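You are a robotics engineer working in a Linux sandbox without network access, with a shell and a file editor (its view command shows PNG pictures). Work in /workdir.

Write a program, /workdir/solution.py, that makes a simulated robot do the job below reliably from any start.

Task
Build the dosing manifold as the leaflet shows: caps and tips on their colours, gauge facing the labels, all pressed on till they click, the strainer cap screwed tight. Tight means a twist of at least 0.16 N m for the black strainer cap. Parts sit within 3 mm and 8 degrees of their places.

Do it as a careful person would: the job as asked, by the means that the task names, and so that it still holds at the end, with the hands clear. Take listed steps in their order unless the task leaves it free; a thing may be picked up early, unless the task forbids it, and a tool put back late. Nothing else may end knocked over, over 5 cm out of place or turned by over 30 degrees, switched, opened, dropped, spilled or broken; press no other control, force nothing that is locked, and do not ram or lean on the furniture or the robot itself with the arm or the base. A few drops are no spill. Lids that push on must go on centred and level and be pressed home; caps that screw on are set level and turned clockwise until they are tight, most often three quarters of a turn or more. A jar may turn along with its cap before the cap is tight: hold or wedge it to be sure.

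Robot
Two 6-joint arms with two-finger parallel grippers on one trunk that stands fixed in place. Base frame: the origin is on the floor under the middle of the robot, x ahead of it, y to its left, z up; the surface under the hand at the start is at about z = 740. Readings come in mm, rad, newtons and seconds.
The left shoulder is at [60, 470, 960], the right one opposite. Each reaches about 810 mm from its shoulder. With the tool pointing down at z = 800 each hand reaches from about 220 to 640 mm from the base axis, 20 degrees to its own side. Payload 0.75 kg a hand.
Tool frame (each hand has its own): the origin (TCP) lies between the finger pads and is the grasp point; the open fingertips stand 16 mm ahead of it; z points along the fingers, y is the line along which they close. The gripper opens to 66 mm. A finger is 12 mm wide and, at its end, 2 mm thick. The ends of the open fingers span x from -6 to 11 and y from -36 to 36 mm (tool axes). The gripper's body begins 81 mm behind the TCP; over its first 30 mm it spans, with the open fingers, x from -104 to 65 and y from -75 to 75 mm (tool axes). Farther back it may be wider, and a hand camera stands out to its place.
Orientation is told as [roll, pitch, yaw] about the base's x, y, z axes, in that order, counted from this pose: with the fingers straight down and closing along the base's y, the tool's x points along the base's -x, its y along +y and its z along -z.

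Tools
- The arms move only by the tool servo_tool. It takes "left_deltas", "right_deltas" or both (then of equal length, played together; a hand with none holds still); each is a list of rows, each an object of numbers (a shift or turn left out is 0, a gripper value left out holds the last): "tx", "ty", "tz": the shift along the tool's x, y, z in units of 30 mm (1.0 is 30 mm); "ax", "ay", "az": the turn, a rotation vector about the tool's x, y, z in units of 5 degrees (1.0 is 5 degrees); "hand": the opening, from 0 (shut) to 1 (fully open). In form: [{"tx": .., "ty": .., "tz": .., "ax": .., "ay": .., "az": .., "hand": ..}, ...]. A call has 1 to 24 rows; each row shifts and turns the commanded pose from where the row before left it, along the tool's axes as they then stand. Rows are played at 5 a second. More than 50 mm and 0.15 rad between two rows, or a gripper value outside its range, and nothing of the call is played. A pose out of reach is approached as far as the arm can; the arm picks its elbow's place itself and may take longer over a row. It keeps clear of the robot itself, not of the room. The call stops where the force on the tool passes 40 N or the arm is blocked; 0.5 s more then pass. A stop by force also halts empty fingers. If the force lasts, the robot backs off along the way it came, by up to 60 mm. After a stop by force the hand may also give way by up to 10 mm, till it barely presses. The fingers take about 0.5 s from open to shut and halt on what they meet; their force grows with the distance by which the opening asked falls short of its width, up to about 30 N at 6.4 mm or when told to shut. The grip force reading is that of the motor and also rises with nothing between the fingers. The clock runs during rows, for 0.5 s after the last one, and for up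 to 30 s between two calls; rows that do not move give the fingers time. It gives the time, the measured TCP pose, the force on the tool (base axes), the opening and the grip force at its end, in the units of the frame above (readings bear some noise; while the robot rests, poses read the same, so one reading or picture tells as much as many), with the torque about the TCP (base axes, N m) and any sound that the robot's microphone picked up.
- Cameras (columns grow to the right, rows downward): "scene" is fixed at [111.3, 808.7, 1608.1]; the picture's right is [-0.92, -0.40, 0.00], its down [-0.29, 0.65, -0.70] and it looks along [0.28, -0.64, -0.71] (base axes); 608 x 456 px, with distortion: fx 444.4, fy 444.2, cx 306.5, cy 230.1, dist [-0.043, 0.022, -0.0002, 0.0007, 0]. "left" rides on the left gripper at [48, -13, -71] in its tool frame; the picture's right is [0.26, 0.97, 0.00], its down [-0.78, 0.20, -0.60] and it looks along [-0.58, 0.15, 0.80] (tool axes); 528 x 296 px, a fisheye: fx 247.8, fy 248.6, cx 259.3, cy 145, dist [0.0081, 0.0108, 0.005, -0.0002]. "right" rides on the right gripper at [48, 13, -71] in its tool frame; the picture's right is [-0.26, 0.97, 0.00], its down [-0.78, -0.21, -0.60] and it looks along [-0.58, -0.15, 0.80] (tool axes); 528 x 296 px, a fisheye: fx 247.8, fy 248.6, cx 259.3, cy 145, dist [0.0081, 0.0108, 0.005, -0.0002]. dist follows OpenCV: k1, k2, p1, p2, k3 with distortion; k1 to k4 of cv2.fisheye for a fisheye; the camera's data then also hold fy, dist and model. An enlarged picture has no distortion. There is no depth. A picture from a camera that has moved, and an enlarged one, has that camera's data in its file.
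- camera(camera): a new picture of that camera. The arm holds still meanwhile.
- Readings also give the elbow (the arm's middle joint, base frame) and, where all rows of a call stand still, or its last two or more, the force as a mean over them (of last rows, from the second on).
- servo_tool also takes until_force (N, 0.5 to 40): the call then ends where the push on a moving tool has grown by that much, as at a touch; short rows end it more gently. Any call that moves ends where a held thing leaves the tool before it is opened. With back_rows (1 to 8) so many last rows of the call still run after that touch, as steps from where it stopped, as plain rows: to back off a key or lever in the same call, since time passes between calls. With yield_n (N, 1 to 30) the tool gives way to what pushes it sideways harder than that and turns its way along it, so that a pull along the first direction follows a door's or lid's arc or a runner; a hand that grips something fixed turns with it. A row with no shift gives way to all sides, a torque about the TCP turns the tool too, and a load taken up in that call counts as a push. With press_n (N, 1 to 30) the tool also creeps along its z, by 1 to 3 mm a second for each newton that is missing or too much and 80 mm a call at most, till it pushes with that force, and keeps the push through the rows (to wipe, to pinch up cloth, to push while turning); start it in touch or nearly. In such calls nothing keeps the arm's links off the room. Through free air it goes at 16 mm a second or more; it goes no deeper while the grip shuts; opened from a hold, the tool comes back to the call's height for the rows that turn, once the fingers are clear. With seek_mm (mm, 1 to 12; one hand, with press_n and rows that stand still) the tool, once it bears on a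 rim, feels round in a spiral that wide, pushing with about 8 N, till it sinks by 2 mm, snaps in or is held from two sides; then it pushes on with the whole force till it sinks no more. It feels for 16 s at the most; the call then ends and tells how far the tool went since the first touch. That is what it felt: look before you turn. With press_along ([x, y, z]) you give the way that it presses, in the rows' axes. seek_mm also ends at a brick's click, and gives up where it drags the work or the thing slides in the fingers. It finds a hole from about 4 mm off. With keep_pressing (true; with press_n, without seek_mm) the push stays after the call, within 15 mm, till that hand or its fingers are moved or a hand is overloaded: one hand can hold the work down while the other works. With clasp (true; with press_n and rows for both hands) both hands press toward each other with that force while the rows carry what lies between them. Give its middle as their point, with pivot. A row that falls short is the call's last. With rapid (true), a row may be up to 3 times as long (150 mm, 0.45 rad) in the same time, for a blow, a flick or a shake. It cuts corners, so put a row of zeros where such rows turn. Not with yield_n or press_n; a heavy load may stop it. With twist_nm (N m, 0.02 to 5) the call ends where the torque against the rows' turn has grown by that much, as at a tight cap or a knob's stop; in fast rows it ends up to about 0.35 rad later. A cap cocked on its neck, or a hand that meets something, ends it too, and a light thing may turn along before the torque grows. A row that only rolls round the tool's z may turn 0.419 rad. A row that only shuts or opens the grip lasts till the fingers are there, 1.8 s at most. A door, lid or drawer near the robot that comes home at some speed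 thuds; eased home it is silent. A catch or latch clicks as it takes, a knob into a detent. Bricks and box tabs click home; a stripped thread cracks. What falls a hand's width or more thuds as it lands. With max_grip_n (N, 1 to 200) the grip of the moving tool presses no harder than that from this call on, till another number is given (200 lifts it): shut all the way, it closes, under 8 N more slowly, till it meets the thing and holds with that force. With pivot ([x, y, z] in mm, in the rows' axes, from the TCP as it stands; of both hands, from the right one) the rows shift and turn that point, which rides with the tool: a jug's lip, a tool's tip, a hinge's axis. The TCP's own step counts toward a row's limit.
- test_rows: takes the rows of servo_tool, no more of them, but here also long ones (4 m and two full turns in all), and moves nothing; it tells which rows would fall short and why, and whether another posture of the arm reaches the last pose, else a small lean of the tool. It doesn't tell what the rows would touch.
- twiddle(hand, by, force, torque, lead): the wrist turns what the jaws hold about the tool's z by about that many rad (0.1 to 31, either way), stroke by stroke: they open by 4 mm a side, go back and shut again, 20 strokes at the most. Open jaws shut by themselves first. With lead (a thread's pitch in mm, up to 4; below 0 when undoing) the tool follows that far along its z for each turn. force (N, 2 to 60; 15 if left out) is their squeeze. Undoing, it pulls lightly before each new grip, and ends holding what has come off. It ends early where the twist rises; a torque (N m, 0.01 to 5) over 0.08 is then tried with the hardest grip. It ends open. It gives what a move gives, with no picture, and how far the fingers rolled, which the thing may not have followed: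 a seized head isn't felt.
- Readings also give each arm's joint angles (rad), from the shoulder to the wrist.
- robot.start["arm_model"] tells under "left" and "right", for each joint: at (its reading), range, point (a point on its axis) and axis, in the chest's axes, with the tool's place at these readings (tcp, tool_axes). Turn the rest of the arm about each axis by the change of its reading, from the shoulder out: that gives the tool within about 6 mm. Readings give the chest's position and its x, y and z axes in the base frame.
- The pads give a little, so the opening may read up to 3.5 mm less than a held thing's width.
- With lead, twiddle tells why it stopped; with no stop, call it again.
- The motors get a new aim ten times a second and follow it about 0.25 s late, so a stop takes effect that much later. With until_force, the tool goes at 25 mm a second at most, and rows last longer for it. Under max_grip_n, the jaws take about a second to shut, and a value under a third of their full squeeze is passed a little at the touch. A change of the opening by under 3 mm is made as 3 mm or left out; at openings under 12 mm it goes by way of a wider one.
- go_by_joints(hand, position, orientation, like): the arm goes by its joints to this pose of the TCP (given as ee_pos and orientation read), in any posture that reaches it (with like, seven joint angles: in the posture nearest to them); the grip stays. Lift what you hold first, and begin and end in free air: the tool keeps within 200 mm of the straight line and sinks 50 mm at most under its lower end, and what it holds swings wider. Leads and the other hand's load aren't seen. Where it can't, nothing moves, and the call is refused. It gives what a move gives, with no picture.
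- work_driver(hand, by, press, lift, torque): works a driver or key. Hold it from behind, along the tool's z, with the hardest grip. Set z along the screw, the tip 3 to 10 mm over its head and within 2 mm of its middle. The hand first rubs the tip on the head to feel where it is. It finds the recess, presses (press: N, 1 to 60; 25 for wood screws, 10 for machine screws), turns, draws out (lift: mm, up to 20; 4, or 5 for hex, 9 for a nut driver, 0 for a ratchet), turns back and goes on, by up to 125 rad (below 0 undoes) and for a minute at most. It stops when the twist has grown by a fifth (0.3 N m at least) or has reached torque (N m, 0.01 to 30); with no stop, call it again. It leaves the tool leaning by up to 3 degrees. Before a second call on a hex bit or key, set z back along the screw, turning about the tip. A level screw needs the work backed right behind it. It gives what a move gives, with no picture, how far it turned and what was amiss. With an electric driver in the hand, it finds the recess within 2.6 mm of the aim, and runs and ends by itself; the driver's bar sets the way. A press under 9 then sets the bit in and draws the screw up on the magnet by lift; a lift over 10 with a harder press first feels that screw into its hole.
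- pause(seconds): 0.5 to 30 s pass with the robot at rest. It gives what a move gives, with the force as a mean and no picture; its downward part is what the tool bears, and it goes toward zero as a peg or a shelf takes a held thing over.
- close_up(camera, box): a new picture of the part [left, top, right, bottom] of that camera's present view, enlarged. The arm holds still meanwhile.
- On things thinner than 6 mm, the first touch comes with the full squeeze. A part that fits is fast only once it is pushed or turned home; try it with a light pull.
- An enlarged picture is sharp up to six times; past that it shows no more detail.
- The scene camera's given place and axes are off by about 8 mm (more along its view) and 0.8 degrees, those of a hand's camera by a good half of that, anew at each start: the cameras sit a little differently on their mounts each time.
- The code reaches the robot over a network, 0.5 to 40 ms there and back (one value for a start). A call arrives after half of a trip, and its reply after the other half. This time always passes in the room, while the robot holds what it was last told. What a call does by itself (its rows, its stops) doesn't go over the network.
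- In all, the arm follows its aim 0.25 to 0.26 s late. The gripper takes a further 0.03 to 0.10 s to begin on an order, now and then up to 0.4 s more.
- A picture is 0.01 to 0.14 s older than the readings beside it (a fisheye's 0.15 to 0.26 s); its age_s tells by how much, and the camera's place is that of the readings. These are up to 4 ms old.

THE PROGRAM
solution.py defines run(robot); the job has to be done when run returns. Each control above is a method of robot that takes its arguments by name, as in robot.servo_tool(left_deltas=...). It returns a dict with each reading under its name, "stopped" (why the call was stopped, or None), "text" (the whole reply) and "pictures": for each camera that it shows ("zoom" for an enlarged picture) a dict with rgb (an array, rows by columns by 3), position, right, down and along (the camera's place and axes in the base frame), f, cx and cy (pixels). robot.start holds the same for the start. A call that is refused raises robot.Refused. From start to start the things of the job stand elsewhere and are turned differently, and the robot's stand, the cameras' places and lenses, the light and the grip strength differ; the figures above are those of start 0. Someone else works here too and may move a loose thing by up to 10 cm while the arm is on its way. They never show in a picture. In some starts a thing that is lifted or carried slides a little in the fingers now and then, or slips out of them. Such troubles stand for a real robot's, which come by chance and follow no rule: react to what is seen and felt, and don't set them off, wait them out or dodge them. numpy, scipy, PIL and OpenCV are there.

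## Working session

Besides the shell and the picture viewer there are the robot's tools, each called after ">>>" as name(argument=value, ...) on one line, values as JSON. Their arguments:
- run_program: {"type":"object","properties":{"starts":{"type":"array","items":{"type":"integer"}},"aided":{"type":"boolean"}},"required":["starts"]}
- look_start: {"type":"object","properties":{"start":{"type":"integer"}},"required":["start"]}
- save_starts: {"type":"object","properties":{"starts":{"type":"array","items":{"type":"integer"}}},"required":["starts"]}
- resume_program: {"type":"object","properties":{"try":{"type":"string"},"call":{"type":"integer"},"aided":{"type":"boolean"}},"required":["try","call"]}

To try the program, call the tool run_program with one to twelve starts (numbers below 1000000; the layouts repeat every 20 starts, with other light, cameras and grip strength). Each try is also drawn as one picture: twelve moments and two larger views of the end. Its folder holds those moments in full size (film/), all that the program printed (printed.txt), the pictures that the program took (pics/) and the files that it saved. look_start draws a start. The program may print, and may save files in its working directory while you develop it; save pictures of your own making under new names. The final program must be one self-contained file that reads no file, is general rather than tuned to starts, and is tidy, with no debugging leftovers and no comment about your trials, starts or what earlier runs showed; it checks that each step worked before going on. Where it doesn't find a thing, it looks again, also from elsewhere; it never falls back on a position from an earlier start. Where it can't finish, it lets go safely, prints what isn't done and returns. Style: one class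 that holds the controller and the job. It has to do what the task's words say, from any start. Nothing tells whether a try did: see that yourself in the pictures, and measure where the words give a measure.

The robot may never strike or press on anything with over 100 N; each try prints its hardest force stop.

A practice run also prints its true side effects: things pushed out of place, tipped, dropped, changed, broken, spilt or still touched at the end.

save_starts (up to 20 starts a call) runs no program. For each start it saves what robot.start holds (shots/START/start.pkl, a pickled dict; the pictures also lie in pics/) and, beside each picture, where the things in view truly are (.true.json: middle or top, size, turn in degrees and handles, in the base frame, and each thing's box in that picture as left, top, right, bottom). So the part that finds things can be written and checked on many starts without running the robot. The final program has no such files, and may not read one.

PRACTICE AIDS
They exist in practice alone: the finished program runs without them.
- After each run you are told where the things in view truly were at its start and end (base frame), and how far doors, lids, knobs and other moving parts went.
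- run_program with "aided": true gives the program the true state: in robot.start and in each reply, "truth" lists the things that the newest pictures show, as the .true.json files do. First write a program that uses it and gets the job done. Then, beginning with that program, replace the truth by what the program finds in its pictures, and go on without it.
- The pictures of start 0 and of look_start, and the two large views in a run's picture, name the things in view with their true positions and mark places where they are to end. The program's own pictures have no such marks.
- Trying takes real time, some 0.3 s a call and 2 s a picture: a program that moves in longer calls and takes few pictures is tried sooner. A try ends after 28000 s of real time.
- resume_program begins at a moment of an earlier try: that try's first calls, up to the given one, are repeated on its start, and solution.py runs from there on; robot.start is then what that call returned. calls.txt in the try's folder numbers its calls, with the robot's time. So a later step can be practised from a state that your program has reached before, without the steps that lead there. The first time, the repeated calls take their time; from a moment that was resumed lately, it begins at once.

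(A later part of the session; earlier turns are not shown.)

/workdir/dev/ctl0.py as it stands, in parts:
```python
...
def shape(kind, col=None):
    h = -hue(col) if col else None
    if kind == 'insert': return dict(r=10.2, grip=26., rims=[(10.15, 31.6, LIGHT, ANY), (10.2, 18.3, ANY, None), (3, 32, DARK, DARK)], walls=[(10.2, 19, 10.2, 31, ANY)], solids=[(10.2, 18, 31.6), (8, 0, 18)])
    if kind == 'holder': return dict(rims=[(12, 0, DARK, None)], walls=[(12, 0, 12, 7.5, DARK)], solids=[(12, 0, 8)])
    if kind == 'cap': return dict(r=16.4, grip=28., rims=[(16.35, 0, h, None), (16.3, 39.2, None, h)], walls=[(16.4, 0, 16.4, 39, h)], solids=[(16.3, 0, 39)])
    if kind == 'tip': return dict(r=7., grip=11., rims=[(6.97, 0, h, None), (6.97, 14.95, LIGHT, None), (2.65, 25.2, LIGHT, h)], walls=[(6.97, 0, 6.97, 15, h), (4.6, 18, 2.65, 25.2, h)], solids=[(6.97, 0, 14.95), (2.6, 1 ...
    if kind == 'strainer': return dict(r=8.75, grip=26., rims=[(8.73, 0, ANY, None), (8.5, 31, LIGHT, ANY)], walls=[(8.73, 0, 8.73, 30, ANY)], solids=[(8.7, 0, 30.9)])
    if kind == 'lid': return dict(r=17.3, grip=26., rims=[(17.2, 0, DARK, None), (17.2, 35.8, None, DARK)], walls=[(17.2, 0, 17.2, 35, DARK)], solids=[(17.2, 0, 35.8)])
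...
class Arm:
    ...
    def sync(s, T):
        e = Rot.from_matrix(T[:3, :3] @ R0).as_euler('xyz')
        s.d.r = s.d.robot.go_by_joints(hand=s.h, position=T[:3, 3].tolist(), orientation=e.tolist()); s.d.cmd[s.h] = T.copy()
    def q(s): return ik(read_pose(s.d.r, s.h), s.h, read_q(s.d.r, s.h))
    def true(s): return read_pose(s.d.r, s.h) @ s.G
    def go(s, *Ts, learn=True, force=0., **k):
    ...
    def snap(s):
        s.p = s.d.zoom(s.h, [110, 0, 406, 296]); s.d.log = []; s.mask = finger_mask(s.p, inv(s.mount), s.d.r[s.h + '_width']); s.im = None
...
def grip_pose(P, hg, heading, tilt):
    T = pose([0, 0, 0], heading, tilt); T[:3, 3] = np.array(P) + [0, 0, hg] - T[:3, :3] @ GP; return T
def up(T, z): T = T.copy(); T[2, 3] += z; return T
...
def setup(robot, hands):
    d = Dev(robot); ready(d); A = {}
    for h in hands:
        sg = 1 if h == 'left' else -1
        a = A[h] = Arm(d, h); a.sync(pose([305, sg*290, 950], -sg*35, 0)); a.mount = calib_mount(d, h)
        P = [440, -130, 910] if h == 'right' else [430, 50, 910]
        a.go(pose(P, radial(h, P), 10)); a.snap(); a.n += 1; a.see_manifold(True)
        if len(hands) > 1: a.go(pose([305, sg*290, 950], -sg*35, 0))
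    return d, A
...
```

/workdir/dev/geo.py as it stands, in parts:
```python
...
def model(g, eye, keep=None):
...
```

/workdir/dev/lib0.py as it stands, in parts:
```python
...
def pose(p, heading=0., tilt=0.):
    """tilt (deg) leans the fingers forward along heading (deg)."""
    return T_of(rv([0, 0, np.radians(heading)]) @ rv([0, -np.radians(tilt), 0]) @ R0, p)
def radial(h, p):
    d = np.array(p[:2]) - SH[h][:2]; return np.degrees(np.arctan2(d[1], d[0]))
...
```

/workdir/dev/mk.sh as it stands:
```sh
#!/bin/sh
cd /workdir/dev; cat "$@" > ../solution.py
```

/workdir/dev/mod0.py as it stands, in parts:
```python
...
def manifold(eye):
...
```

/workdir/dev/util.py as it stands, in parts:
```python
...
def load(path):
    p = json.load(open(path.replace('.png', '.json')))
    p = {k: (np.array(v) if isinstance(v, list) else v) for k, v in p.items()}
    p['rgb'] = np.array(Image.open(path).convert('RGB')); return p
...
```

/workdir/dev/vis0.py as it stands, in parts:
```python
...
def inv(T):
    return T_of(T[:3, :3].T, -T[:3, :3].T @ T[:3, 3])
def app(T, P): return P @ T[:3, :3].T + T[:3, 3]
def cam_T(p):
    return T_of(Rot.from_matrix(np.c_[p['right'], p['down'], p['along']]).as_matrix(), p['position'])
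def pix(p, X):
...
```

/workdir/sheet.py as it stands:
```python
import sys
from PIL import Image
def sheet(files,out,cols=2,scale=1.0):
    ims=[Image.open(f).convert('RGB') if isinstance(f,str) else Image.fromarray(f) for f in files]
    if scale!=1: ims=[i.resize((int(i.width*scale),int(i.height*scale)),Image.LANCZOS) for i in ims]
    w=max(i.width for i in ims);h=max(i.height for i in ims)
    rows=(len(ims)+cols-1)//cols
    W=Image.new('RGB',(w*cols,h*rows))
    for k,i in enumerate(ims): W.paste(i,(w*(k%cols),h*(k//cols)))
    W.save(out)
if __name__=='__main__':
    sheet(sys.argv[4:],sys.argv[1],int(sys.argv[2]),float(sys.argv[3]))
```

```bash
cd /workdir/dev; cat > e8.py <<'E'
def run(robot):
    d, A = setup(robot, ['right', 'left']); out = []
    def zoom(a, P, half):
        p = robot.camera(camera=a.h)['pictures'][a.h]; C = a.true() @ a.mount; X = app(inv(C), np.array(P, float)); u = pix(p, X); s = half / np.linalg.norm(X) * p['f']
        box = [max(0, u[0] - s), max(0, u[1] - s), min(528, u[0] + s), min(296, u[1] + s)]
        z = d.zoom(a.h, box); return z, a.true() @ a.mount @ inv(cam_T(p)) @ cam_T(z)
    jobs = dict(right=[('insert', [615, -270, 750], 32), ('cap', [450, -275, 750], 40), ('tip', [525, -280, 750], 25), ('gauge', [625, -185, 750], 68), ('lid', [625, -65, 750], 37), ('socket', [513, -177, 790], 20), ('barb', [467, -177, 790], 15)],
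                left=[('strainer', [625, 60, 750], 31), ('port', [467, 47, 790], 15), ('stem', [513, 47, 790], 15), ('tip', [525, 150, 750], 25), ('cap', [450, 145, 750], 40)])
    for h in jobs:
        a = A[h]; sg = 1 if h == 'left' else -1
        for name, P, H in jobs[h]:
            for dz, tilt in ((45, 36), (10, 36)):
                T = grip_pose(P, H + dz, radial(h, P), tilt); V = a.true(); V[2, 3] = 900; U = T.copy(); U[2, 3] = 900
                a.go(*([V, U] if dz > 20 else []), up(T, 10), T, step=25); d.r = robot.pause(seconds=.8)
                a.snap(); out.append((name, h, P, H, a.p, a.true() @ a.mount, zoom(a, np.array(P) + [0, 0, H / 2], max(H * .6, 18) + 9), a.mount))
        V = a.true(); V[2, 3] = 920; a.go(V, pose([305, sg*290, 950], -sg*35, 0))
    pickle.dump(out, open('out.pkl', 'wb'))
E
sed -i 's/a.go(pose(P, radial(h, P), 10)); a.snap()/a.go(pose(P, radial(h, P), 10), wait=4); a.snap()/' ctl0.py
./mk.sh lib0.py vis0.py mod0.py ctl0.py e8.py
```

```text
(no output)
```

>>> run_program(starts=[3])

```text
start 3: the program ran to its end; ended at 112 s after 134 calls; force stops 0; side effects: none; picture: runs/013_start3/film.png
truly, at the start (base frame, mm): white venturi insert middle [615.0, 205.0, 766.0], turned -90.0 degrees; white venturi insert middle [615.0, 140.0, 766.0], turned -90.0 degrees; white venturi insert middle [615.0, -270.0, 766.0], turned -90.0 degrees; white venturi insert middle [615.0, -335.0, 766.0], turned -90.0 degrees; steel mesh strainer middle [625.0, 60.0, 766.0], turned -90.0 degrees; red valve cap middle [450.0, -275.0, 770.0], turned -90.0 degrees; red metering tip middle [525.0, 220.0, 763.0], turned -90.0 degrees; yellow valve cap middle [450.0, 145.0, 770.0], turned -90.0 degrees; yellow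 metering tip middle [525.0, -350.0, 763.0], turned -90.0 degrees; blue valve cap middle [450.0, -350.0, 770.0], turned -90.0 degrees; blue metering tip middle [525.0, 150.0, 763.0], turned -90.0 degrees; green valve cap middle [450.0, 220.0, 770.0], turned -90.0 degrees; green metering tip middle [525.0, -280.0, 763.0], turned -90.0 degrees; black strainer cap middle [625.0, -65.0, 769.0], turned -90.0 degrees; pressure gauge middle [625.0, -185.0, 784.0], turned -90.0 degrees; manifold block middle [490.0, -62.0, 780.0], turned -90.0 degrees
truly, at the end (base frame, mm): white venturi insert middle [615.0, 205.0, 766.0], turned -90.0 degrees; white venturi insert middle [615.0, 140.0, 766.0], turned -90.0 degrees; white venturi insert middle [615.0, -270.0, 766.0], turned -90.0 degrees; white venturi insert middle [615.0, -335.0, 766.0], turned -90.0 degrees; steel mesh strainer middle [625.0, 60.0, 766.0], turned -90.0 degrees; red valve cap middle [450.0, -275.0, 770.0], turned -90.0 degrees; red metering tip middle [525.0, 220.0, 763.0], turned -90.0 degrees; yellow valve cap middle [450.0, 145.0, 770.0], turned -90.0 degrees; yellow metering tip middle [525.0, -350.0, 763.0], turned -90.0 degrees; blue valve cap middle [450.0, -350.0, 770.0], turned -90.0 degrees; blue metering tip middle [525.0, 150.0, 763.0], turned -90.0 degrees; green valve cap middle [450.0, 220.0, 770.0], turned -90.0 degrees; green metering tip middle [525.0, -280.0, 763.0], turned -90.0 degrees; black strainer cap middle [625.0, -65.0, 769.0], turned -90.0 degrees; pressure gauge middle [625.0, -185.0, 784.0], turned -90.0 degrees; teal work t-shirt middle [561.0, 394.0, 786.0], its own corners (two of the hem, then the upper outer ends) [[604.0, 492.0, 742.0], [585.0, 460.0, 741.0],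 [521.0, 491.0, 770.0], [535.0, 490.0, 744.0]], the middle of its top edge [539.0, 335.0, 819.0], 12% lying open
right mount 0.9791666666666666 [ 51.81  13.86 -74.04] 336.9
  go err [ -3.6  -3.3 -13. ] F [-8.6, -6.6, -0.1] w 66.0 
  manifold q 0.95 shift [-1.   5.3  0. ]
  go err [0.5 1.  3.3] F [6.8, 5.3, -1.2] w 66.0 
left mount 0.9550087720155717 [ 50.13 -11.68 -71.04] 336.9
  go err [ -3.6   2.1 -16.7] F [-11.3, 13.1, -1.3] w 66.0 
  manifold q 0.93 shift [ 1.2  1.2 -0.6]
  go err [2.9 0.3 4.3] F [8.4, -7.2, -0.6] w 66.0 
  go err [-2.1 -2.6 -9.7] F [2.1, 0.3, 4.7] w 66.0 
  go err [-1.6  0.1 -4.4] F [2.3, -0.9, 4.2] w 66.0 
  go err [-0.3  1.4  1.5] F [1.0, -1.5, 3.5] w 66.0 
  go err [ 0.1 -0.   0.2] F [-2.3, -0.5, 2.1] w 66.0 
  go err [-3.5  5.  -0.4] F [0.3, 0.2, 3.7] w 66.0 
  go err [-0.1  1.4 -0.5] F [-2.0, -1.9, 4.7] w 66.0 
  go err [-2.8  2.5 -3.4] F [1.7, 1.1, 4.7] w 66.0 
  go err [-0.5  0.4 -1.7] F [1.0, 0.3, 5.1] w 66.0 
  go err [-3.2  4.9 -1.2] F [1.3, 1.6, 4.7] w 66.0 
  go err [-1.2 -0.5  0.1] F [1.7, 1.5, 3.8] w 66.0 
  go err [-1.9 -0.2 -1.3] F [1.1, 0.7, 5.2] w 66.0 
  go err [-0.4  0.3 -1.2] F [0.2, 0.8, 4.4] w 66.0 
  go err [0.3 0.3 1.3] F [1.5, 0.5, 4.9] w 66.0 
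  go err [0.6 0.5 0.4] F [1.4, 0.5, 5.1] w 66.0 
  go err [ 1.2 -0.1  4.6] F [8.8, 5.3, -1.1] w 66.0 
  go err [ -2.4   3.1 -11.3] F [3.9, -1.9, 4.9] w 66.0 
  go err [-3.2  0.3 -3.9] F [3.0, -2.4, 4.1] w 66.0 
  go err [-3.5 -1.5 -2.1] F [2.3, -2.7, 4.8] w 66.0 
  go err [ 1.1  1.  -0.3] F [1.5, -2.8, 5.1] w 66.0 
  go err [ 2.1  0.7 -0.1] F [2.3, -1.2, 4.7] w 66.0 
  go err [-0.1  0.1 -0.5] F [1.9, -2.6, 5.2] w 66.0 
  go err [1.  1.2 1. ] F [2.6, -1.4, 5.0] w 66.0 
  go err [-1.3 -0.3 -0.3] F [3.3, -1.9, 5.2] w 66.0 
  go err [-2.  -0.4 -1.3] F [1.5, -1.7, 5.6] w 66.0 
  go err [0.7 0.  0.1] F [0.4, -1.3, 4.1] w 66.0 
  go err [4.9 3.7 5.1] F [9.9, -6.6, -0.8] w 66.0
```

```bash
cd /workdir; python3 - <<'E'
import pickle, glob
from sheet import sheet
out=pickle.load(open(sorted(glob.glob('runs/*'))[-1]+'/out.pkl','rb'))
print([(o[0],o[6][0]['rgb'].shape,o[6][0]['f']) for o in out])
sheet([o[6][0]['rgb'] for o in out[1::2]],'/tmp/a.png',4,.9)
E
```

```text
[('insert', (528, 528, 3), 1063.9), ('insert', (528, 528, 3), 908.7), ('cap', (528, 528, 3), 954.9), ('cap', (528, 528, 3), 785.8), ('tip', (528, 528, 3), 1121.6), ('tip', (528, 528, 3), 927.5), ('gauge', (528, 528, 3), 654.5), ('gauge', (528, 528, 3), 540.3), ('lid', (528, 528, 3), 982.0), ('lid', (528, 528, 3), 828.6), ('socket', (528, 528, 3), 1114.3), ('socket', (528, 528, 3), 928.3), ('barb', (528, 528, 3), 1114.3), ('barb', (528, 528, 3), 919.2), ('strainer', (528, 528, 3), 1056.3), ('strainer', (528, 528, 3), 901.6), ('port', (528, 528, 3), 1071.6), ('port', (528, 528, 3), 889.9), ('stem', (528, 528, 3), 1066.1), ('stem', (528, 528, 3), 890.7), ('tip', (528, 528, 3), 1108.4), ('tip', (528, 528, 3), 896.8), ('cap', (528, 528, 3), 934.1), ('cap', (528, 528, 3), 759.3)]
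```

View /tmp/a.png

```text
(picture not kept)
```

```bash
cd /workdir; python3 - <<'E'
import json, pickle, glob
for t in json.load(open('shots/3/pics/000_scene.true.json'))['things']: print(t['name'], t['centre'], t['size'], t.get('foot_top_z'))
from sheet import sheet
out=pickle.load(open('runs/013_start3/out.pkl','rb'))
sheet([out[i][6][0]['rgb'] for i in (6,7,0,8,2,4)],'/tmp/a.png',3,1.15)
E
```

```text
white venturi insert [615.0, 205.0, 766.0] [21.0, 21.0, 33.0] [750.0, 783.0]
white venturi insert [615.0, 140.0, 766.0] [21.0, 21.0, 33.0] [750.0, 783.0]
white venturi insert [615.0, -270.0, 766.0] [21.0, 21.0, 33.0] [750.0, 783.0]
white venturi insert [615.0, -335.0, 766.0] [21.0, 21.0, 33.0] [750.0, 783.0]
steel mesh strainer [625.0, 60.0, 766.0] [18.0, 18.0, 32.0] [750.0, 782.0]
red valve cap [450.0, -275.0, 770.0] [34.0, 34.0, 41.0] [750.0, 791.0]
red metering tip [525.0, 220.0, 763.0] [15.0, 15.0, 26.0] [750.0, 776.0]
yellow valve cap [450.0, 145.0, 770.0] [34.0, 34.0, 41.0] [750.0, 791.0]
yellow metering tip [525.0, -350.0, 763.0] [15.0, 15.0, 26.0] [750.0, 776.0]
blue valve cap [450.0, -350.0, 770.0] [34.0, 34.0, 41.0] [750.0, 791.0]
blue metering tip [525.0, 150.0, 763.0] [15.0, 15.0, 26.0] [750.0, 776.0]
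green valve cap [450.0, 220.0, 770.0] [34.0, 34.0, 41.0] [750.0, 791.0]
green metering tip [525.0, -280.0, 763.0] [15.0, 15.0, 26.0] [750.0, 776.0]
black strainer cap [625.0, -65.0, 769.0] [36.0, 36.0, 38.0] [750.0, 788.0]
pressure gauge [625.0, -185.0, 784.0] [40.0, 18.0, 68.0] [750.0, 818.0]
manifold block [490.0, -62.0, 780.0] [306.0, 110.0, 60.0] [750.0, 810.0]
```

View /tmp/a.png

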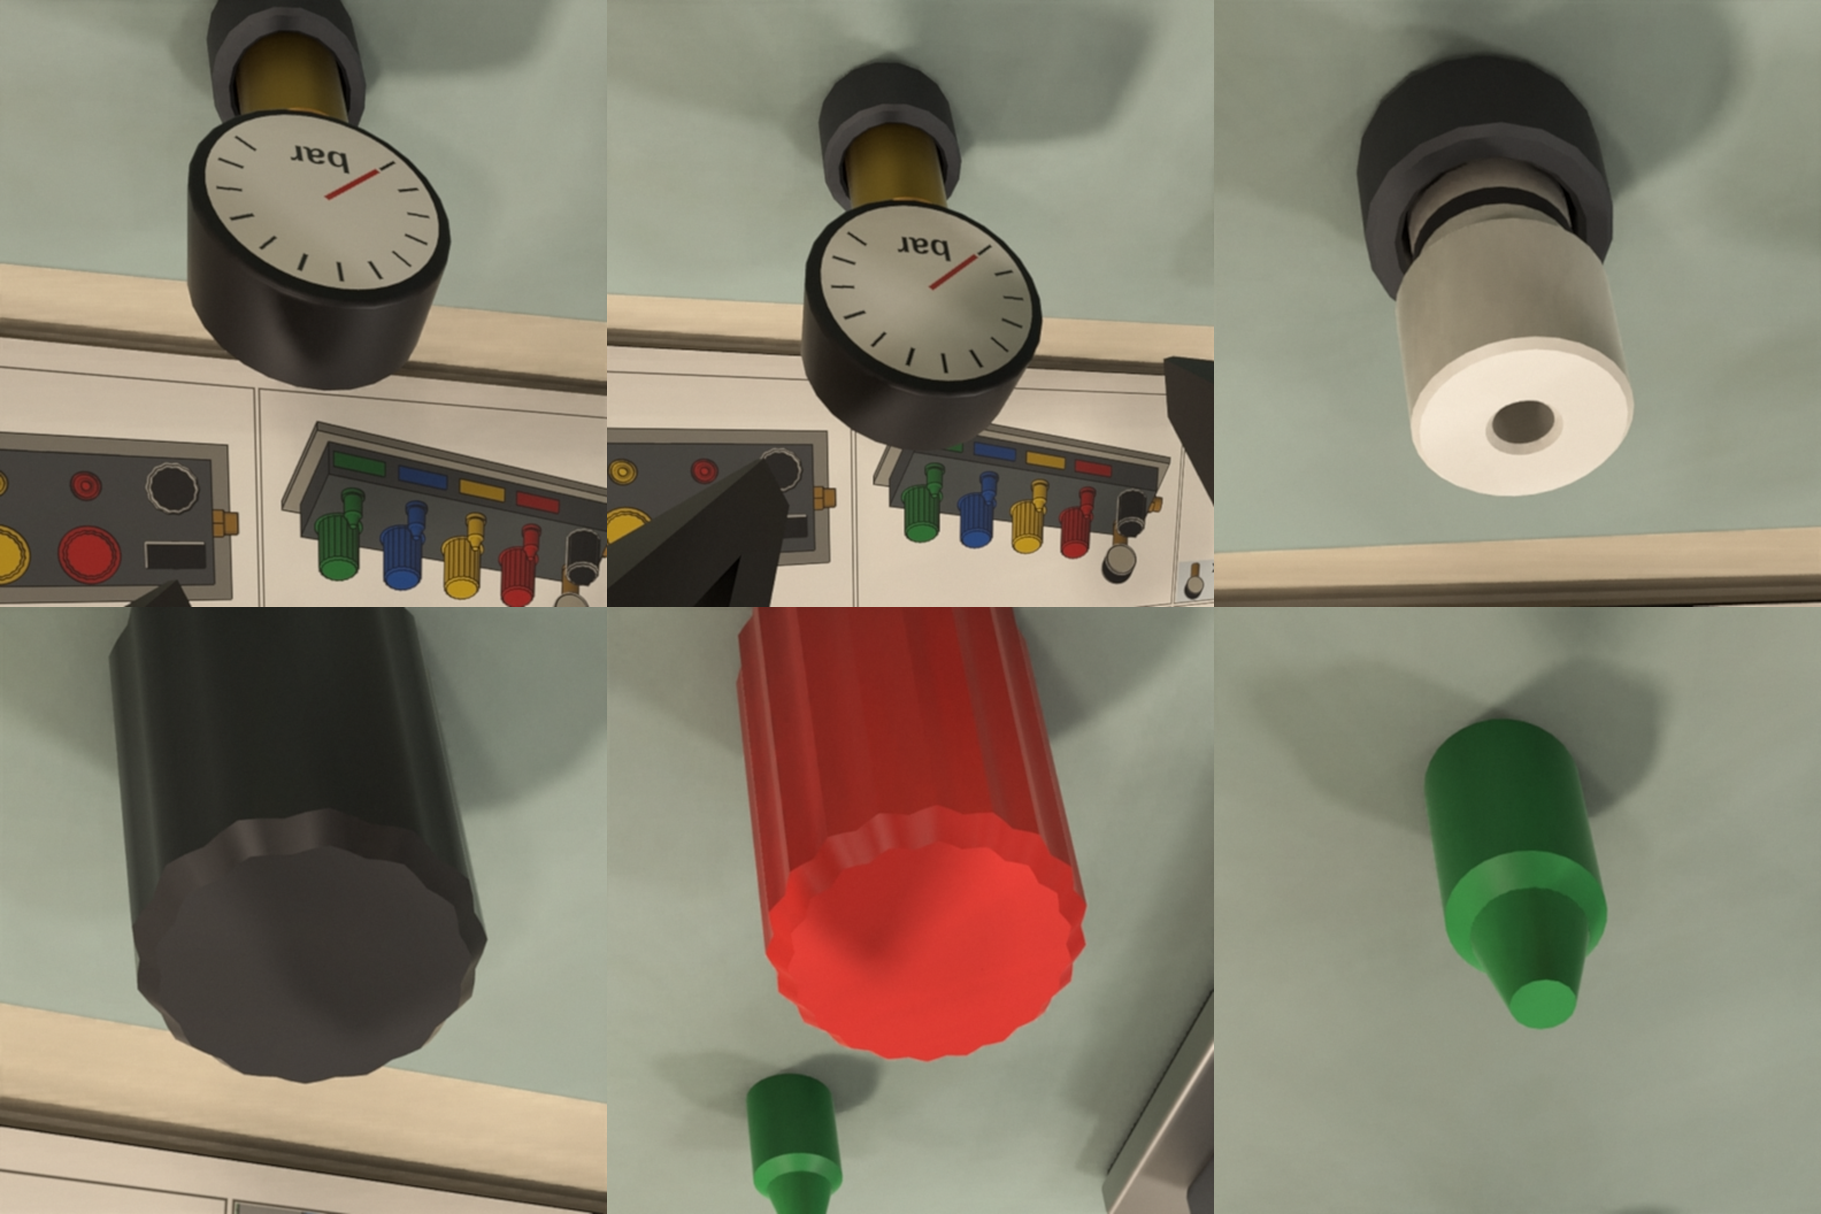

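```bash
cd /workdir/dev; cat > p1_geometry.py <<'E'
"""Builds the dosing manifold with two arms, guided by models fitted to the cameras' pictures.

Lengths are in mm, poses are 4 x 4 matrices. The world frame is the base frame as the
manifold was first seen in it; each hand is tied to that frame by looking at the manifold.
"""
from types import SimpleNamespace as Record

import cv2
import numpy as np
from scipy.spatial.transform import Rotation


# ---------------------------------------------------------------- poses and arm kinematics

UP = np.array([0., 0., 1.])
FINGERS_DOWN = np.diag([-1., 1., -1.])
ARM_LINKS = [((0, 0, 1), (0, 0, 0)), ((0, 1, 0), (60, 0, 300)), ((0, 1, 0), (0, 0, 200)),
             ((0, 0, 1), (0, 0, 100)), ((0, 1, 0), (0, 0, 0)), ((0, 0, 1), (0, 0, 199.8))]


def norm(v):
    return np.linalg.norm(v, axis=-1)


def unit(v):
    return v / np.maximum(norm(v), 1e-12)[..., None]


def turn(vector):
    return cv2.Rodrigues(np.array(vector, float))[0]


def turn_vector(rotation):
    return Rotation.from_matrix(rotation).as_rotvec()


def angle_between(a, b):
    return np.degrees(np.arccos(np.clip(unit(a) @ unit(b), -1, 1)))


def frame(position=(0, 0, 0), rotation=np.eye(3)):
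    pose = np.eye(4)
    pose[:3, :3], pose[:3, 3] = rotation, position
    return pose


def inverse(pose):
    return frame(-pose[:3, :3].T @ pose[:3, 3], pose[:3, :3].T)


def moved(pose, points):
    return np.asarray(points, float) @ pose[:3, :3].T + pose[:3, 3]


def shifted(pose, shift):
    return frame(shift) @ pose


def raised(pose, height):
    return shifted(pose, height * UP)


def turned_about(point, vector):
    rotation = turn(vector)
    return frame(point - rotation @ point, rotation)


def leaning(heading, lean):
    """Tool axes with the fingers leaning from straight down toward the heading (degrees)."""
    return turn(np.radians(heading) * UP) @ turn([0, -np.radians(lean), 0]) @ FINGERS_DOWN


def forward(joints, shoulder):
    """Tool pose and Jacobian of an arm."""
    rotation, point, axes, points = np.eye(3), shoulder, [], []
    for angle, (axis, link) in zip(joints, ARM_LINKS):
        axes.append(rotation @ axis)
        points.append(point)
        rotation = rotation @ turn(angle * np.array(axis))
        point = point + rotation @ link
    return frame(point, rotation), np.c_[np.cross(axes, point - np.array(points)), axes].T


def backward(pose, shoulder, joints):
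    """Joint angles for a tool pose, near the given ones."""
    weights = np.array([1, 1, 1, 200, 200, 200.])
    for _ in range(60):
        now, jacobian = forward(joints, shoulder)
        error = weights * np.r_[pose[:3, 3] - now[:3, 3], turn_vector(pose[:3, :3] @ now[:3, :3].T)]
        if abs(error).max() < 1e-3:
            break
        jacobian = jacobian * weights[:, None]
        step = np.linalg.solve(jacobian.T @ jacobian + 4 * np.eye(6), jacobian.T @ error)
        joints = joints + step * min(1, .3 / abs(step).max())
    return joints


E
cat > p2_vision.py <<'E'
# ---------------------------------------------------------------- edge models and fitting
# An edge point is a row: place (3), tangent (3), outward direction (3), cue (3). The cue is
# the way in which log brightness and the two log colour ratios change outward; zero means any.

OPPONENT = np.array([[1, 1, 1] / np.sqrt(3), [1, -1, 0] / np.sqrt(2), [1, 1, -2] / np.sqrt(6)])
DARK, LIGHT, ANY = np.array([1., 0, 0]), np.array([-1., 0, 0]), np.zeros(3)


def opponent(rgb):
    return np.log(np.asarray(rgb, np.float32) + 15) @ OPPONENT.T.astype(np.float32)


TINT = {name: -unit(opponent(rgb) * [0, 1, 1]) for name, rgb in dict(
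    red=(200, 40, 40), yellow=(225, 185, 35), blue=(35, 90, 200), green=(40, 150, 70),
    brass=(170, 120, 30), teal=(20, 110, 100)).items()}


def line(start, end, outward, cue, count):
    start, end = np.array(start, float), np.array(end, float)
    along = (np.arange(count)[:, None] + .5) / count
    return np.c_[start + along * (end - start), np.tile(np.r_[unit(end - start), outward, cue], (count, 1))]


def rim(eye, radius, height, near, far, count=40):
    """A level circle; its halves toward and away from the eye have their own cue, or None."""
    angle = (np.arange(count) + .5) * 2 * np.pi / count
    outward = np.c_[np.cos(angle), np.sin(angle), 0 * angle]
    points = radius * outward + height * UP
    front = ((eye - points) * outward).sum(1) > 0
    cues = np.where(front[:, None], ANY if near is None else near, ANY if far is None else far)
    keep = np.where(front, near is not None, far is not None)
    return np.c_[points, -outward[:, 1], outward[:, 0], 0 * angle, outward, cues][keep]


def wall(eye, r0, z0, r1, z1, cue, count=10):
    """The two outlines of an upright cone or cylinder."""
    cosine = (r0 + (r1 - r0) / (z1 - z0) * (eye[2] - z0)) / max(norm(eye[:2]), 1e-6)
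    rows = [np.zeros((0, 12))]
    for side in (-1, 1) if abs(cosine) < 1 else ():
        angle = np.arctan2(eye[1], eye[0]) + side * np.arccos(cosine)
        outward = np.array([np.cos(angle), np.sin(angle), 0])
        rows.append(line(r0 * outward + z0 * UP, r1 * outward + z1 * UP, outward, cue, count))
    return np.vstack(rows)


def hidden(points, eye, solids):
    """Which points upright cylinders (rows of x, y, radius, bottom, top) hide from the eye."""
    x, y, radius, bottom, top = np.array(solids, float).reshape(-1, 5).T
    ray = (eye - points)[:, :, None]
    dx, dy = points[:, :1] - x, points[:, 1:2] - y
    a = ray[:, 0] ** 2 + ray[:, 1] ** 2 + 1e-9
    b = dx * ray[:, 0] + dy * ray[:, 1]
    root = np.sqrt(np.maximum(b * b - a * (dx * dx + dy * dy - (radius - .12) ** 2), 0))
    rise = np.where(abs(ray[:, 2]) < 1e-9, 1e-9, ray[:, 2])
    low, high = (bottom + .05 - points[:, 2:]) / rise, (top - .05 - points[:, 2:]) / rise
    enter = np.maximum(np.maximum((-b - root) / a, np.minimum(low, high)), 0)
    leave = np.minimum(np.minimum((-b + root) / a, np.maximum(low, high)), 1)
    return (leave > enter).any(1)


def placed(pose, edges):
    rotation = pose[:3, :3].T
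    return np.c_[moved(pose, edges[:, :3]), edges[:, 3:6] @ rotation, edges[:, 6:9] @ rotation, edges[:, 9:]]


def camera_pose(picture):
    axes = np.c_[picture['right'], picture['down'], picture['along']]
    return frame(picture['position'], Rotation.from_matrix(axes).as_matrix())


def make_view(picture, pose):
    """A picture with the world pose of its camera and a mask for what blocks the view."""
    rgb = cv2.GaussianBlur(picture['rgb'].astype(np.float32), (0, 0), .7)
    return Record(lens=picture, pose=pose, rgb=rgb, blocked=np.zeros(rgb.shape[:2], np.uint8))


def pixels(view, points):
    lens = view.lens
    x, y, z = np.moveaxis(moved(inverse(view.pose), points), -1, 0)
    radius = np.hypot(x, y) + 1e-12
    k = lens.get('dist')
    if lens.get('model') == 'fisheye':
        t = np.arctan2(radius, z)
        scale = t * (1 + k[0] * t ** 2 + k[1] * t ** 4 + k[2] * t ** 6 + k[3] * t ** 8) / radius
    else:
        scale = 1 / np.maximum(z, 1.)
        if k is not None:
            square = np.minimum((radius * scale) ** 2, 1.5)
            scale = scale * (1 + k[0] * square + k[1] * square ** 2)
    return np.stack([lens['f'] * x * scale + lens['cx'], lens.get('fy', lens['f']) * y * scale + lens['cy']], -1)


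def blocked_by(view, *hulls):
    """The view with the convex hulls of some sets of points masked out."""
    mask = np.zeros_like(view.blocked)
    for points in hulls:
        corners = np.rint(np.clip(pixels(view, points), -9000, 9000)).astype(np.int32)
        cv2.fillConvexPoly(mask, cv2.convexHull(corners), 1)
    return Record(**{**vars(view), 'blocked': view.blocked | cv2.dilate(mask, np.ones((7, 7), np.uint8))})


def in_sight(view, spots):
    height, width = view.blocked.shape
    u, v = np.moveaxis(np.rint(spots).astype(int), -1, 0)
    inside = (u > 3) & (u < width - 4) & (v > 3) & (v < height - 4)
    return inside & (view.blocked[np.clip(v, 0, height - 1), np.clip(u, 0, width - 1)] == 0)


def outline(view, pose, model):
    """The model's edge points that the view shows, with their pixels and outward normals there."""
    edges = model(moved(inverse(pose), view.pose[:3, 3]))
    world = placed(pose, edges)
    spots = pixels(view, world[:, :3])
    tangent = pixels(view, world[:, :3] + .1 * world[:, 3:6]) - spots
    outward = pixels(view, world[:, :3] + .1 * world[:, 6:9]) - spots
    normals = unit(np.c_[tangent[:, 1], -tangent[:, 0]])
    normals *= np.where((normals * outward).sum(1) < 0, -1, 1)[:, None]
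    keep = in_sight(view, spots)
    return edges[keep], spots[keep], normals[keep]


def sample(image, spots):
    rows = spots.astype(np.float32).reshape(len(spots), -1, 2)
    values = cv2.remap(image, rows, None, cv2.INTER_LINEAR, borderMode=cv2.BORDER_REPLICATE)
    return values.reshape(spots.shape[:-1] + image.shape[2:])


def edge_strength(change, cues):
    return np.where(cues.any(-1), np.maximum((change * cues).sum(-1), 0), .7 * norm(change))


def match(view, spots, normals, cues, reach):
    """For each edge point, how far along its normal the picture's edge lies, and how clear that is."""
    offsets = np.arange(-int(2.5 * reach + 4), int(2.5 * reach + 4) + .1, .5)
    across = np.array([-1.2, 0, 1.2])[:, None] * np.c_[-normals[:, 1], normals[:, 0]][:, None, None]
    rgb = sample(view.rgb, (spots[:, None] + offsets[:, None] * normals[:, None])[:, :, None] + across).mean(2)
    logs, offsets, rows = opponent(rgb), offsets[2:-2], np.arange(len(spots))
    strength = edge_strength((logs[:, 4:] - logs[:, :-4]) / 2, cues[:, None])
    peaks = (strength >= np.roll(strength, 1, 1)) & (strength > np.roll(strength, -1, 1))
    merit = peaks * (strength / (strength + .06)) ** 2 * np.exp(-.5 * (offsets / (1.3 * reach)) ** 2)
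    best = merit[:, 3:-3].argmax(1) + 3
    clarity = peaks[rows, best] * np.clip((strength[rows, best] - .012) / .04, 0, 1)
    # The logarithm draws an edge toward its dark side, so its place is taken from the plain values.
    change = rgb[:, 4:] - rgb[:, :-4]
    slope = (change * change[rows, best][:, None]).sum(-1)
    best = best - 2 + slope[rows[:, None], best[:, None] + np.arange(-2, 3)].argmax(1)
    before, top, after = (slope[rows, best + k] for k in (-1, 0, 1))
    between = np.clip(.5 * (before - after) / np.minimum(before - 2 * top + after, -1e-9), -1, 1)
    return offsets[best] + .5 * between, clarity


def fit(views, pose, model, spread, reach, pivot=np.zeros(3)):
    """Moves a model onto the edges in the views.

    spread gives how well the pose is known (shift in mm, then turn in rad, about the pivot, all
    in the model's axes), reach how far off its edges may be (mm). Returns the pose, the share of
    the edge points that were found, and their number.
    """
    prior, total = np.diag(1 / np.array(spread, float) ** 2), np.zeros(6)
    for part in (1, .6, .35, .2, .1, 0):
        matches = []
        for view in views:
            edges, spots, normals = outline(view, pose, model)
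            if len(edges):
                scale = view.lens['f'] / np.median(norm(moved(pose, edges[:, :3]) - view.pose[:3, 3]))
                width = max(1.2, .12 * scale, part * reach * scale)
                offsets, clarity = match(view, spots, normals, edges[:, 9:], width)
                matches.append((view, edges[:, :3], spots + offsets[:, None] * normals, normals, clarity,
                                max(.35, .07 * scale, width / 3), max(1., .3 * scale)))
        if sum(len(entry[1]) for entry in matches) < 8:
            return pose, 0., 0
        for _ in range(3):
            stiffness, pull, found = prior.copy(), -prior @ total, []
            for view, points, targets, normals, clarity, noise, tolerance in matches:
                world = moved(pose, points)
                spots = pixels(view, world)
                misses = ((targets - spots) * normals).sum(1)
                slopes = ((pixels(view, world + .01 * pose[:3, :3].T[:, None]) - spots) * normals).sum(-1).T / .01
                slopes = np.c_[slopes, np.cross(points - pivot, slopes)]
                weights = clarity / (1 + (misses / noise) ** 2) / (2 * noise) ** 2
                stiffness += slopes.T @ (slopes * weights[:, None])
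                pull += slopes.T @ (weights * misses)
                found.append(clarity * (abs(misses) < tolerance))
            step = np.linalg.solve(stiffness, pull)
            total += step
            pose = pose @ frame(step[:3]) @ turned_about(pivot, step[3:])
    found = np.concatenate(found)
    return pose, found.mean(), len(found)


def score_shifts(view, pose, model, shifts, blur):
    """How well the model's edges agree with the view at each of many shifts of its pose."""
    edges, _, normals = outline(Record(**{**vars(view), 'blocked': 0 * view.blocked}), pose, model)
    if len(edges) < 8:
        return np.zeros(len(shifts))
    every = max(1, len(edges) // 90)
    points, normals, cues = moved(pose, edges[::every, :3]), normals[::every], edges[::every, 9:]
    sigma = max(.8, blur * view.lens['f'] / np.median(norm(points - view.pose[:3, 3])))
    logs = cv2.GaussianBlur(opponent(view.rgb), (0, 0), sigma)
    spots = pixels(view, points[:, None] + shifts)
    step = 1.2 * sigma * normals[:, None]
    strength = edge_strength(sample(logs, spots + step) - sample(logs, spots - step), cues[:, None])
    seen = in_sight(view, spots)
    return (seen * strength / (strength + .2)).sum(0) / np.maximum(seen.sum(0), .6 * len(points))


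def grid(reach, step, axes):
    """Shifts on a square grid along two axes."""
    ticks = np.arange(-np.ceil(reach / step), np.ceil(reach / step) + .1) * step
    return np.stack(np.meshgrid(ticks, ticks), -1).reshape(-1, 2) @ np.asarray(axes, float)


def search(view, poses, model, reach, step):
    """The best of some poses, each tried at all shifts across the line of sight."""
    best = (-1, poses[0])
    for pose in poses:
        shifts = grid(reach, step, view.pose[:3, :2].T)
        scores = score_shifts(view, pose, model, shifts, .6 * step)
        if scores.max() > best[0]:
            best = (scores.max(), shifted(pose, shifts[scores.argmax()]))
    return best[1]


E
cat > dbg.py <<'E'
def draw(view, pose, model, im=None, k=1, col=(255, 0, 255)):
    im = cv2.resize(view.lens['rgb'], None, fx=k, fy=k, interpolation=cv2.INTER_CUBIC) if im is None else im
    for a in outline(view, pose, model)[1]: cv2.circle(im, tuple(np.rint(((a + .5) * k - .5) * 16).astype(int)), 20, col, -1, cv2.LINE_AA, 4)
    return im
E
cat > dims.py <<'E'
import sys, pickle; sys.path.insert(0, '..')
from sheet import sheet
for f in ('p1_geometry.py', 'p2_vision.py', 'dbg.py'): exec(open(f).read())
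np.set_printoptions(linewidth=220, suppress=True, precision=2)
out = pickle.load(open('../runs/013_start3/out.pkl', 'rb'))
def lathe(rims, walls, solids):
    def f(eye, vis=None):
        E = np.vstack([rim(eye, *r, 72) for r in rims] + [wall(eye, *w, 16) for w in walls])
        m = ~hidden(E[:, :3], eye, [[0, 0, *s] for s in solids])
        return E[m] if vis is None else (E, m)
    return f
A = ANY
def M(name, g, col):
    h = TINT[col] if col else None; g = Record(**g)
    if name == 'insert': return lathe([(g.r, g.z1, A, None), (g.r, g.z2, LIGHT, None), (g.rt, g.H, LIGHT, A), (g.rh, g.zh, None, DARK), (g.hr, 0, DARK, None), (g.hr, g.hz, LIGHT, None), (g.hi, g.hz, LIGHT, None), (g.ro, g.o3, DARK, None), (g.ro, g.o4, LIGHT, None)], [(g.r, g.z1, g.r, g.z2, A), (g.hr, 0, g.hr, g.hz, DARK)], [(g.r, g.z1, g.z2), (7.9, 0, g.z1)])
    if name in ('cap', 'lid'):
        h = DARK if name == 'lid' else h
        return lathe([(g.r, 0, h, None), (g.r, g.z2, LIGHT, None), (g.rt, g.H, LIGHT, h)], [(g.rw, 0, g.rw, g.z2, h)], [(g.r - .2, 0, g.z2)])
    if name == 'tip': return lathe([(g.r, 0, h, None), (g.r, g.z1, LIGHT, h), (g.r2, g.z2, DARK, None), (g.rt, g.H, LIGHT, h)], [(g.r, 0, g.r, g.z1, h), (g.r2, g.z2 + .01, g.rt, g.H, A)], [(g.r, 0, g.z1), (g.r2, g.z1, g.z2), (3.6, g.z2, 21), (g.rt, 21, g.H)])
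    if name == 'strainer':
        t = TINT['teal']
        return lathe([(g.r, g.z0, t, None), (g.r, g.z1, -t, None), (g.r, g.z2, t, None), (g.r, g.z3, -t, None), (g.r, g.z4, t, None), (g.r, g.z5, -t, None), (g.rt, g.H, LIGHT, A)], [(g.rw, g.z1, g.rw, g.z4, A)], [(g.rw, 0, g.z5)])
    if name == 'socket': return lathe([(g.R, 0, h, h), (g.r, 0, -h, None), (g.r, g.z1, LIGHT, None), (g.rb, g.zb, None, DARK), (g.rc, g.H, DARK, None)], [(g.r, 0, g.r, g.z1, DARK - h)], [(g.r, 0, g.zb - .1)])
    if name == 'port': return lathe([(g.r, 0, h, None), (g.rt, g.H, LIGHT, A), (g.rb, g.zb, None, DARK), (g.rc, g.H, DARK, None)], [(g.r, 0, g.r, g.H - 1, h)], [(g.r, 0, g.zb - .1)])
    if name in ('barb', 'stem'): return lathe([(g.r, 0, h, None), (g.r, g.z1, LIGHT, h), (g.rp, g.z2, DARK, None), (g.rt, g.H, LIGHT, A)], [(g.rp, g.z2, g.rp, g.H - 3, A)], [(g.r, 0, g.z1), (g.rp, 0, g.H - 2)])
D = dict(insert=dict(H=32, r=10.2, z1=18, z2=31.4, rt=9.6, rh=2.9, zh=31.4, hr=12, hz=8, hi=9.3, ro=8.2, o3=11, o4=13), cap=dict(H=40, r=16.2, z2=37.8, rt=14, rw=16.4), lid=dict(H=37, r=17.2, z2=35, rt=15.2, rw=17.4),
         tip=dict(H=25, r=7, z1=15, r2=5, z2=17, rt=2.6), strainer=dict(H=31, r=8.75, rw=8.5, z0=.5, z1=3.5, z2=14, z3=17, z4=27, z5=30, rt=7.7), socket=dict(H=20, R=19.5, r=12.3, z1=19, rb=8.5, zb=19, rc=9.5),
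         port=dict(H=15, r=12.6, rt=11.8, rb=8.8, zb=14, rc=9.6), barb=dict(H=15.4, r=9.4, z1=3, rp=3, z2=3.7, rt=1.9), stem=dict(H=15.2, r=9.1, z1=3, rp=2.9, z2=3.7, rt=1.8))
fix = dict(socket='R', barb='r', stem='r', port='r'); ims = []
for name in sys.argv[1:]:
    g = dict(D[name]); g0 = dict(g); V = []
    for i, o in enumerate(out):
        if o[0] != name: continue
        col = {'cap': 'red' if o[1] == 'right' else 'yellow', 'tip': 'green' if o[1] == 'right' else 'blue', 'socket': 'green', 'barb': 'green', 'port': 'brass', 'stem': 'brass'}.get(name)
        v = make_view(o[6][0], o[6][1]); w = make_view(o[4], o[5]); T = frame(o[2]); m = M(name, g, col)
        T = search(w, [shifted(T, k * w.pose[:3, 2]) for k in (-8, -4, 0, 4, 8)], m, 18, 1.)
        T, q, n = fit([v], T, m, [5, 5, 5, .02, .02, 1e-4], 1.); V.append([v, T, col])
    keys = list(g); fx = fix.get(name, 'H')
    for sig in (6, 5, 4, 3, 3, 2, 2, 1.5, 1.5):
        N = len(keys) + 6 * len(V); H = np.eye(N) * 1e-3; b = np.zeros(N)
        for k, key in enumerate(keys): s = .001 if key == fx else 1.; H[k, k] += 1 / s**2; b[k] += (g0[key] - g[key]) / s**2
        for i, (v, T, col) in enumerate(V):
            eye = moved(inverse(T), v.pose[:3, 3]); E, m = M(name, g, col)(eye, 1); m &= in_sight(v, pixels(v, moved(T, E[:, :3])))
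            _, u, n = outline(v, T, lambda e: E[m]); off, w = match(v, u, n, E[m, 9:], sig); J = np.zeros((m.sum(), N))
            for k, key in enumerate(keys):
                g2 = dict(g); g2[key] += 1e-5; E2, _ = M(name, g2, col)(eye, 1); J[:, k] = ((pixels(v, moved(T, E2[m, :3])) - u) * n).sum(1) / 1e-5
            X = moved(T, E[m, :3]); Jx = np.stack([((pixels(v, X + .01 * T[:3, k]) - u) * n).sum(1) / .01 for k in range(3)], 1)
            c = len(keys) + 6 * i; J[:, c:c + 6] = np.c_[Jx, np.cross(E[m, :3], Jx)]
            s = max(2 if name in ('cap', 'lid') else .5, sig / 2); W = w / (1 + (off / s) ** 2) / s**2; H += J.T @ (J * W[:, None]); b += J.T @ (W * off)
            H[c + 3:c + 6, c + 3:c + 6] += np.eye(3) / .005**2; b[c + 3:c + 6] -= turn_vector(T[:3, :3]) / .005**2
        dx = np.linalg.solve(H, b)
        for k, key in enumerate(keys): g[key] += dx[k]
        for i, e in enumerate(V): d = dx[len(keys) + 6 * i:][:6]; e[1] = e[1] @ frame(d[:3], turn(d[3:]))
    print(name, {k: round(float(x), 2) for k, x in g.items()}); print('   ', [(T[:3, 3].round(1).tolist(), np.degrees(T[:2, 2]).round(1).tolist()) for v, T, c in V])
    ims.append(draw(V[1][0], V[1][1], M(name, g, V[1][2])))
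sheet(ims, '/tmp/a.png', 3, 1)
E
python3 dims.py insert cap lid tip strainer socket port barb stem
```

```text
insert {'H': 32.0, 'r': 10.24, 'z1': 17.74, 'z2': 31.13, 'rt': 9.69, 'rh': 2.88, 'zh': 31.27, 'hr': 12.27, 'hz': 8.68, 'hi': 8.21, 'ro': 7.89, 'o3': 11.19, 'o4': 13.26}
    [([617.0, -273.0, 751.5], [-0.4, 0.5]), ([616.8, -272.8, 751.0], [-0.5, 0.6])]
cap {'H': 40.0, 'r': 16.07, 'z2': 37.74, 'rt': 14.36, 'rw': 16.46}
    [([451.7, -276.9, 751.9], [-0.1, 0.5]), ([453.8, -274.1, 752.8], [-0.8, -0.0]), ([447.0, 142.5, 751.5], [0.3, 0.0]), ([446.5, 142.2, 751.0], [0.4, -0.0])]
lid {'H': 37.0, 'r': 16.96, 'z2': 34.88, 'rt': 15.14, 'rw': 16.98}
    [([626.0, -67.7, 752.1], [-0.1, 0.3]), ([626.2, -68.3, 751.5], [-0.3, 0.3])]
tip {'H': 25.0, 'r': 7.17, 'z1': 15.36, 'r2': 5.2, 'z2': 17.28, 'rt': 2.86}
    [([524.9, -282.1, 754.4], [-0.9, 0.4]), ([525.1, -281.9, 752.8], [-0.8, 0.4]), ([520.3, 148.8, 753.3], [-0.1, 0.1]), ([520.1, 148.0, 751.3], [-0.0, 0.1])]
strainer {'H': 31.0, 'r': 8.84, 'rw': 8.79, 'z0': 0.51, 'z1': 3.78, 'z2': 13.75, 'z3': 16.98, 'z4': 26.98, 'z5': 30.26, 'rt': 7.74}
    [([621.5, 59.4, 751.2], [0.0, -0.1]), ([621.2, 58.9, 750.9], [-0.0, -0.1])]
socket {'H': 19.4, 'R': 19.5, 'r': 12.42, 'z1': 19.14, 'rb': 8.62, 'zb': 19.23, 'rc': 8.7}
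    [([516.5, -179.8, 789.2], [-0.8, 0.5]), ([516.3, -179.8, 789.6], [-0.7, 0.6])]
port {'H': 14.94, 'r': 12.6, 'rt': 11.95, 'rb': 9.33, 'zb': 14.23, 'rc': 10.0}
    [([463.2, 45.5, 793.0], [0.0, 0.1]), ([462.9, 45.5, 792.0], [0.1, 0.1])]
barb {'H': 16.1, 'r': 9.4, 'z1': 3.67, 'rp': 3.05, 'z2': 4.16, 'rt': 1.98}
    [([470.6, -179.5, 788.8], [-0.4, 0.5]), ([470.2, -179.5, 789.0], [-0.5, 0.6])]
stem {'H': 16.0, 'r': 9.1, 'z1': 3.94, 'rp': 3.02, 'z2': 4.24, 'rt': 1.97}
    [([510.1, 45.1, 790.6], [0.3, -0.3]), ([510.2, 44.8, 789.7], [0.6, -0.4])]
```

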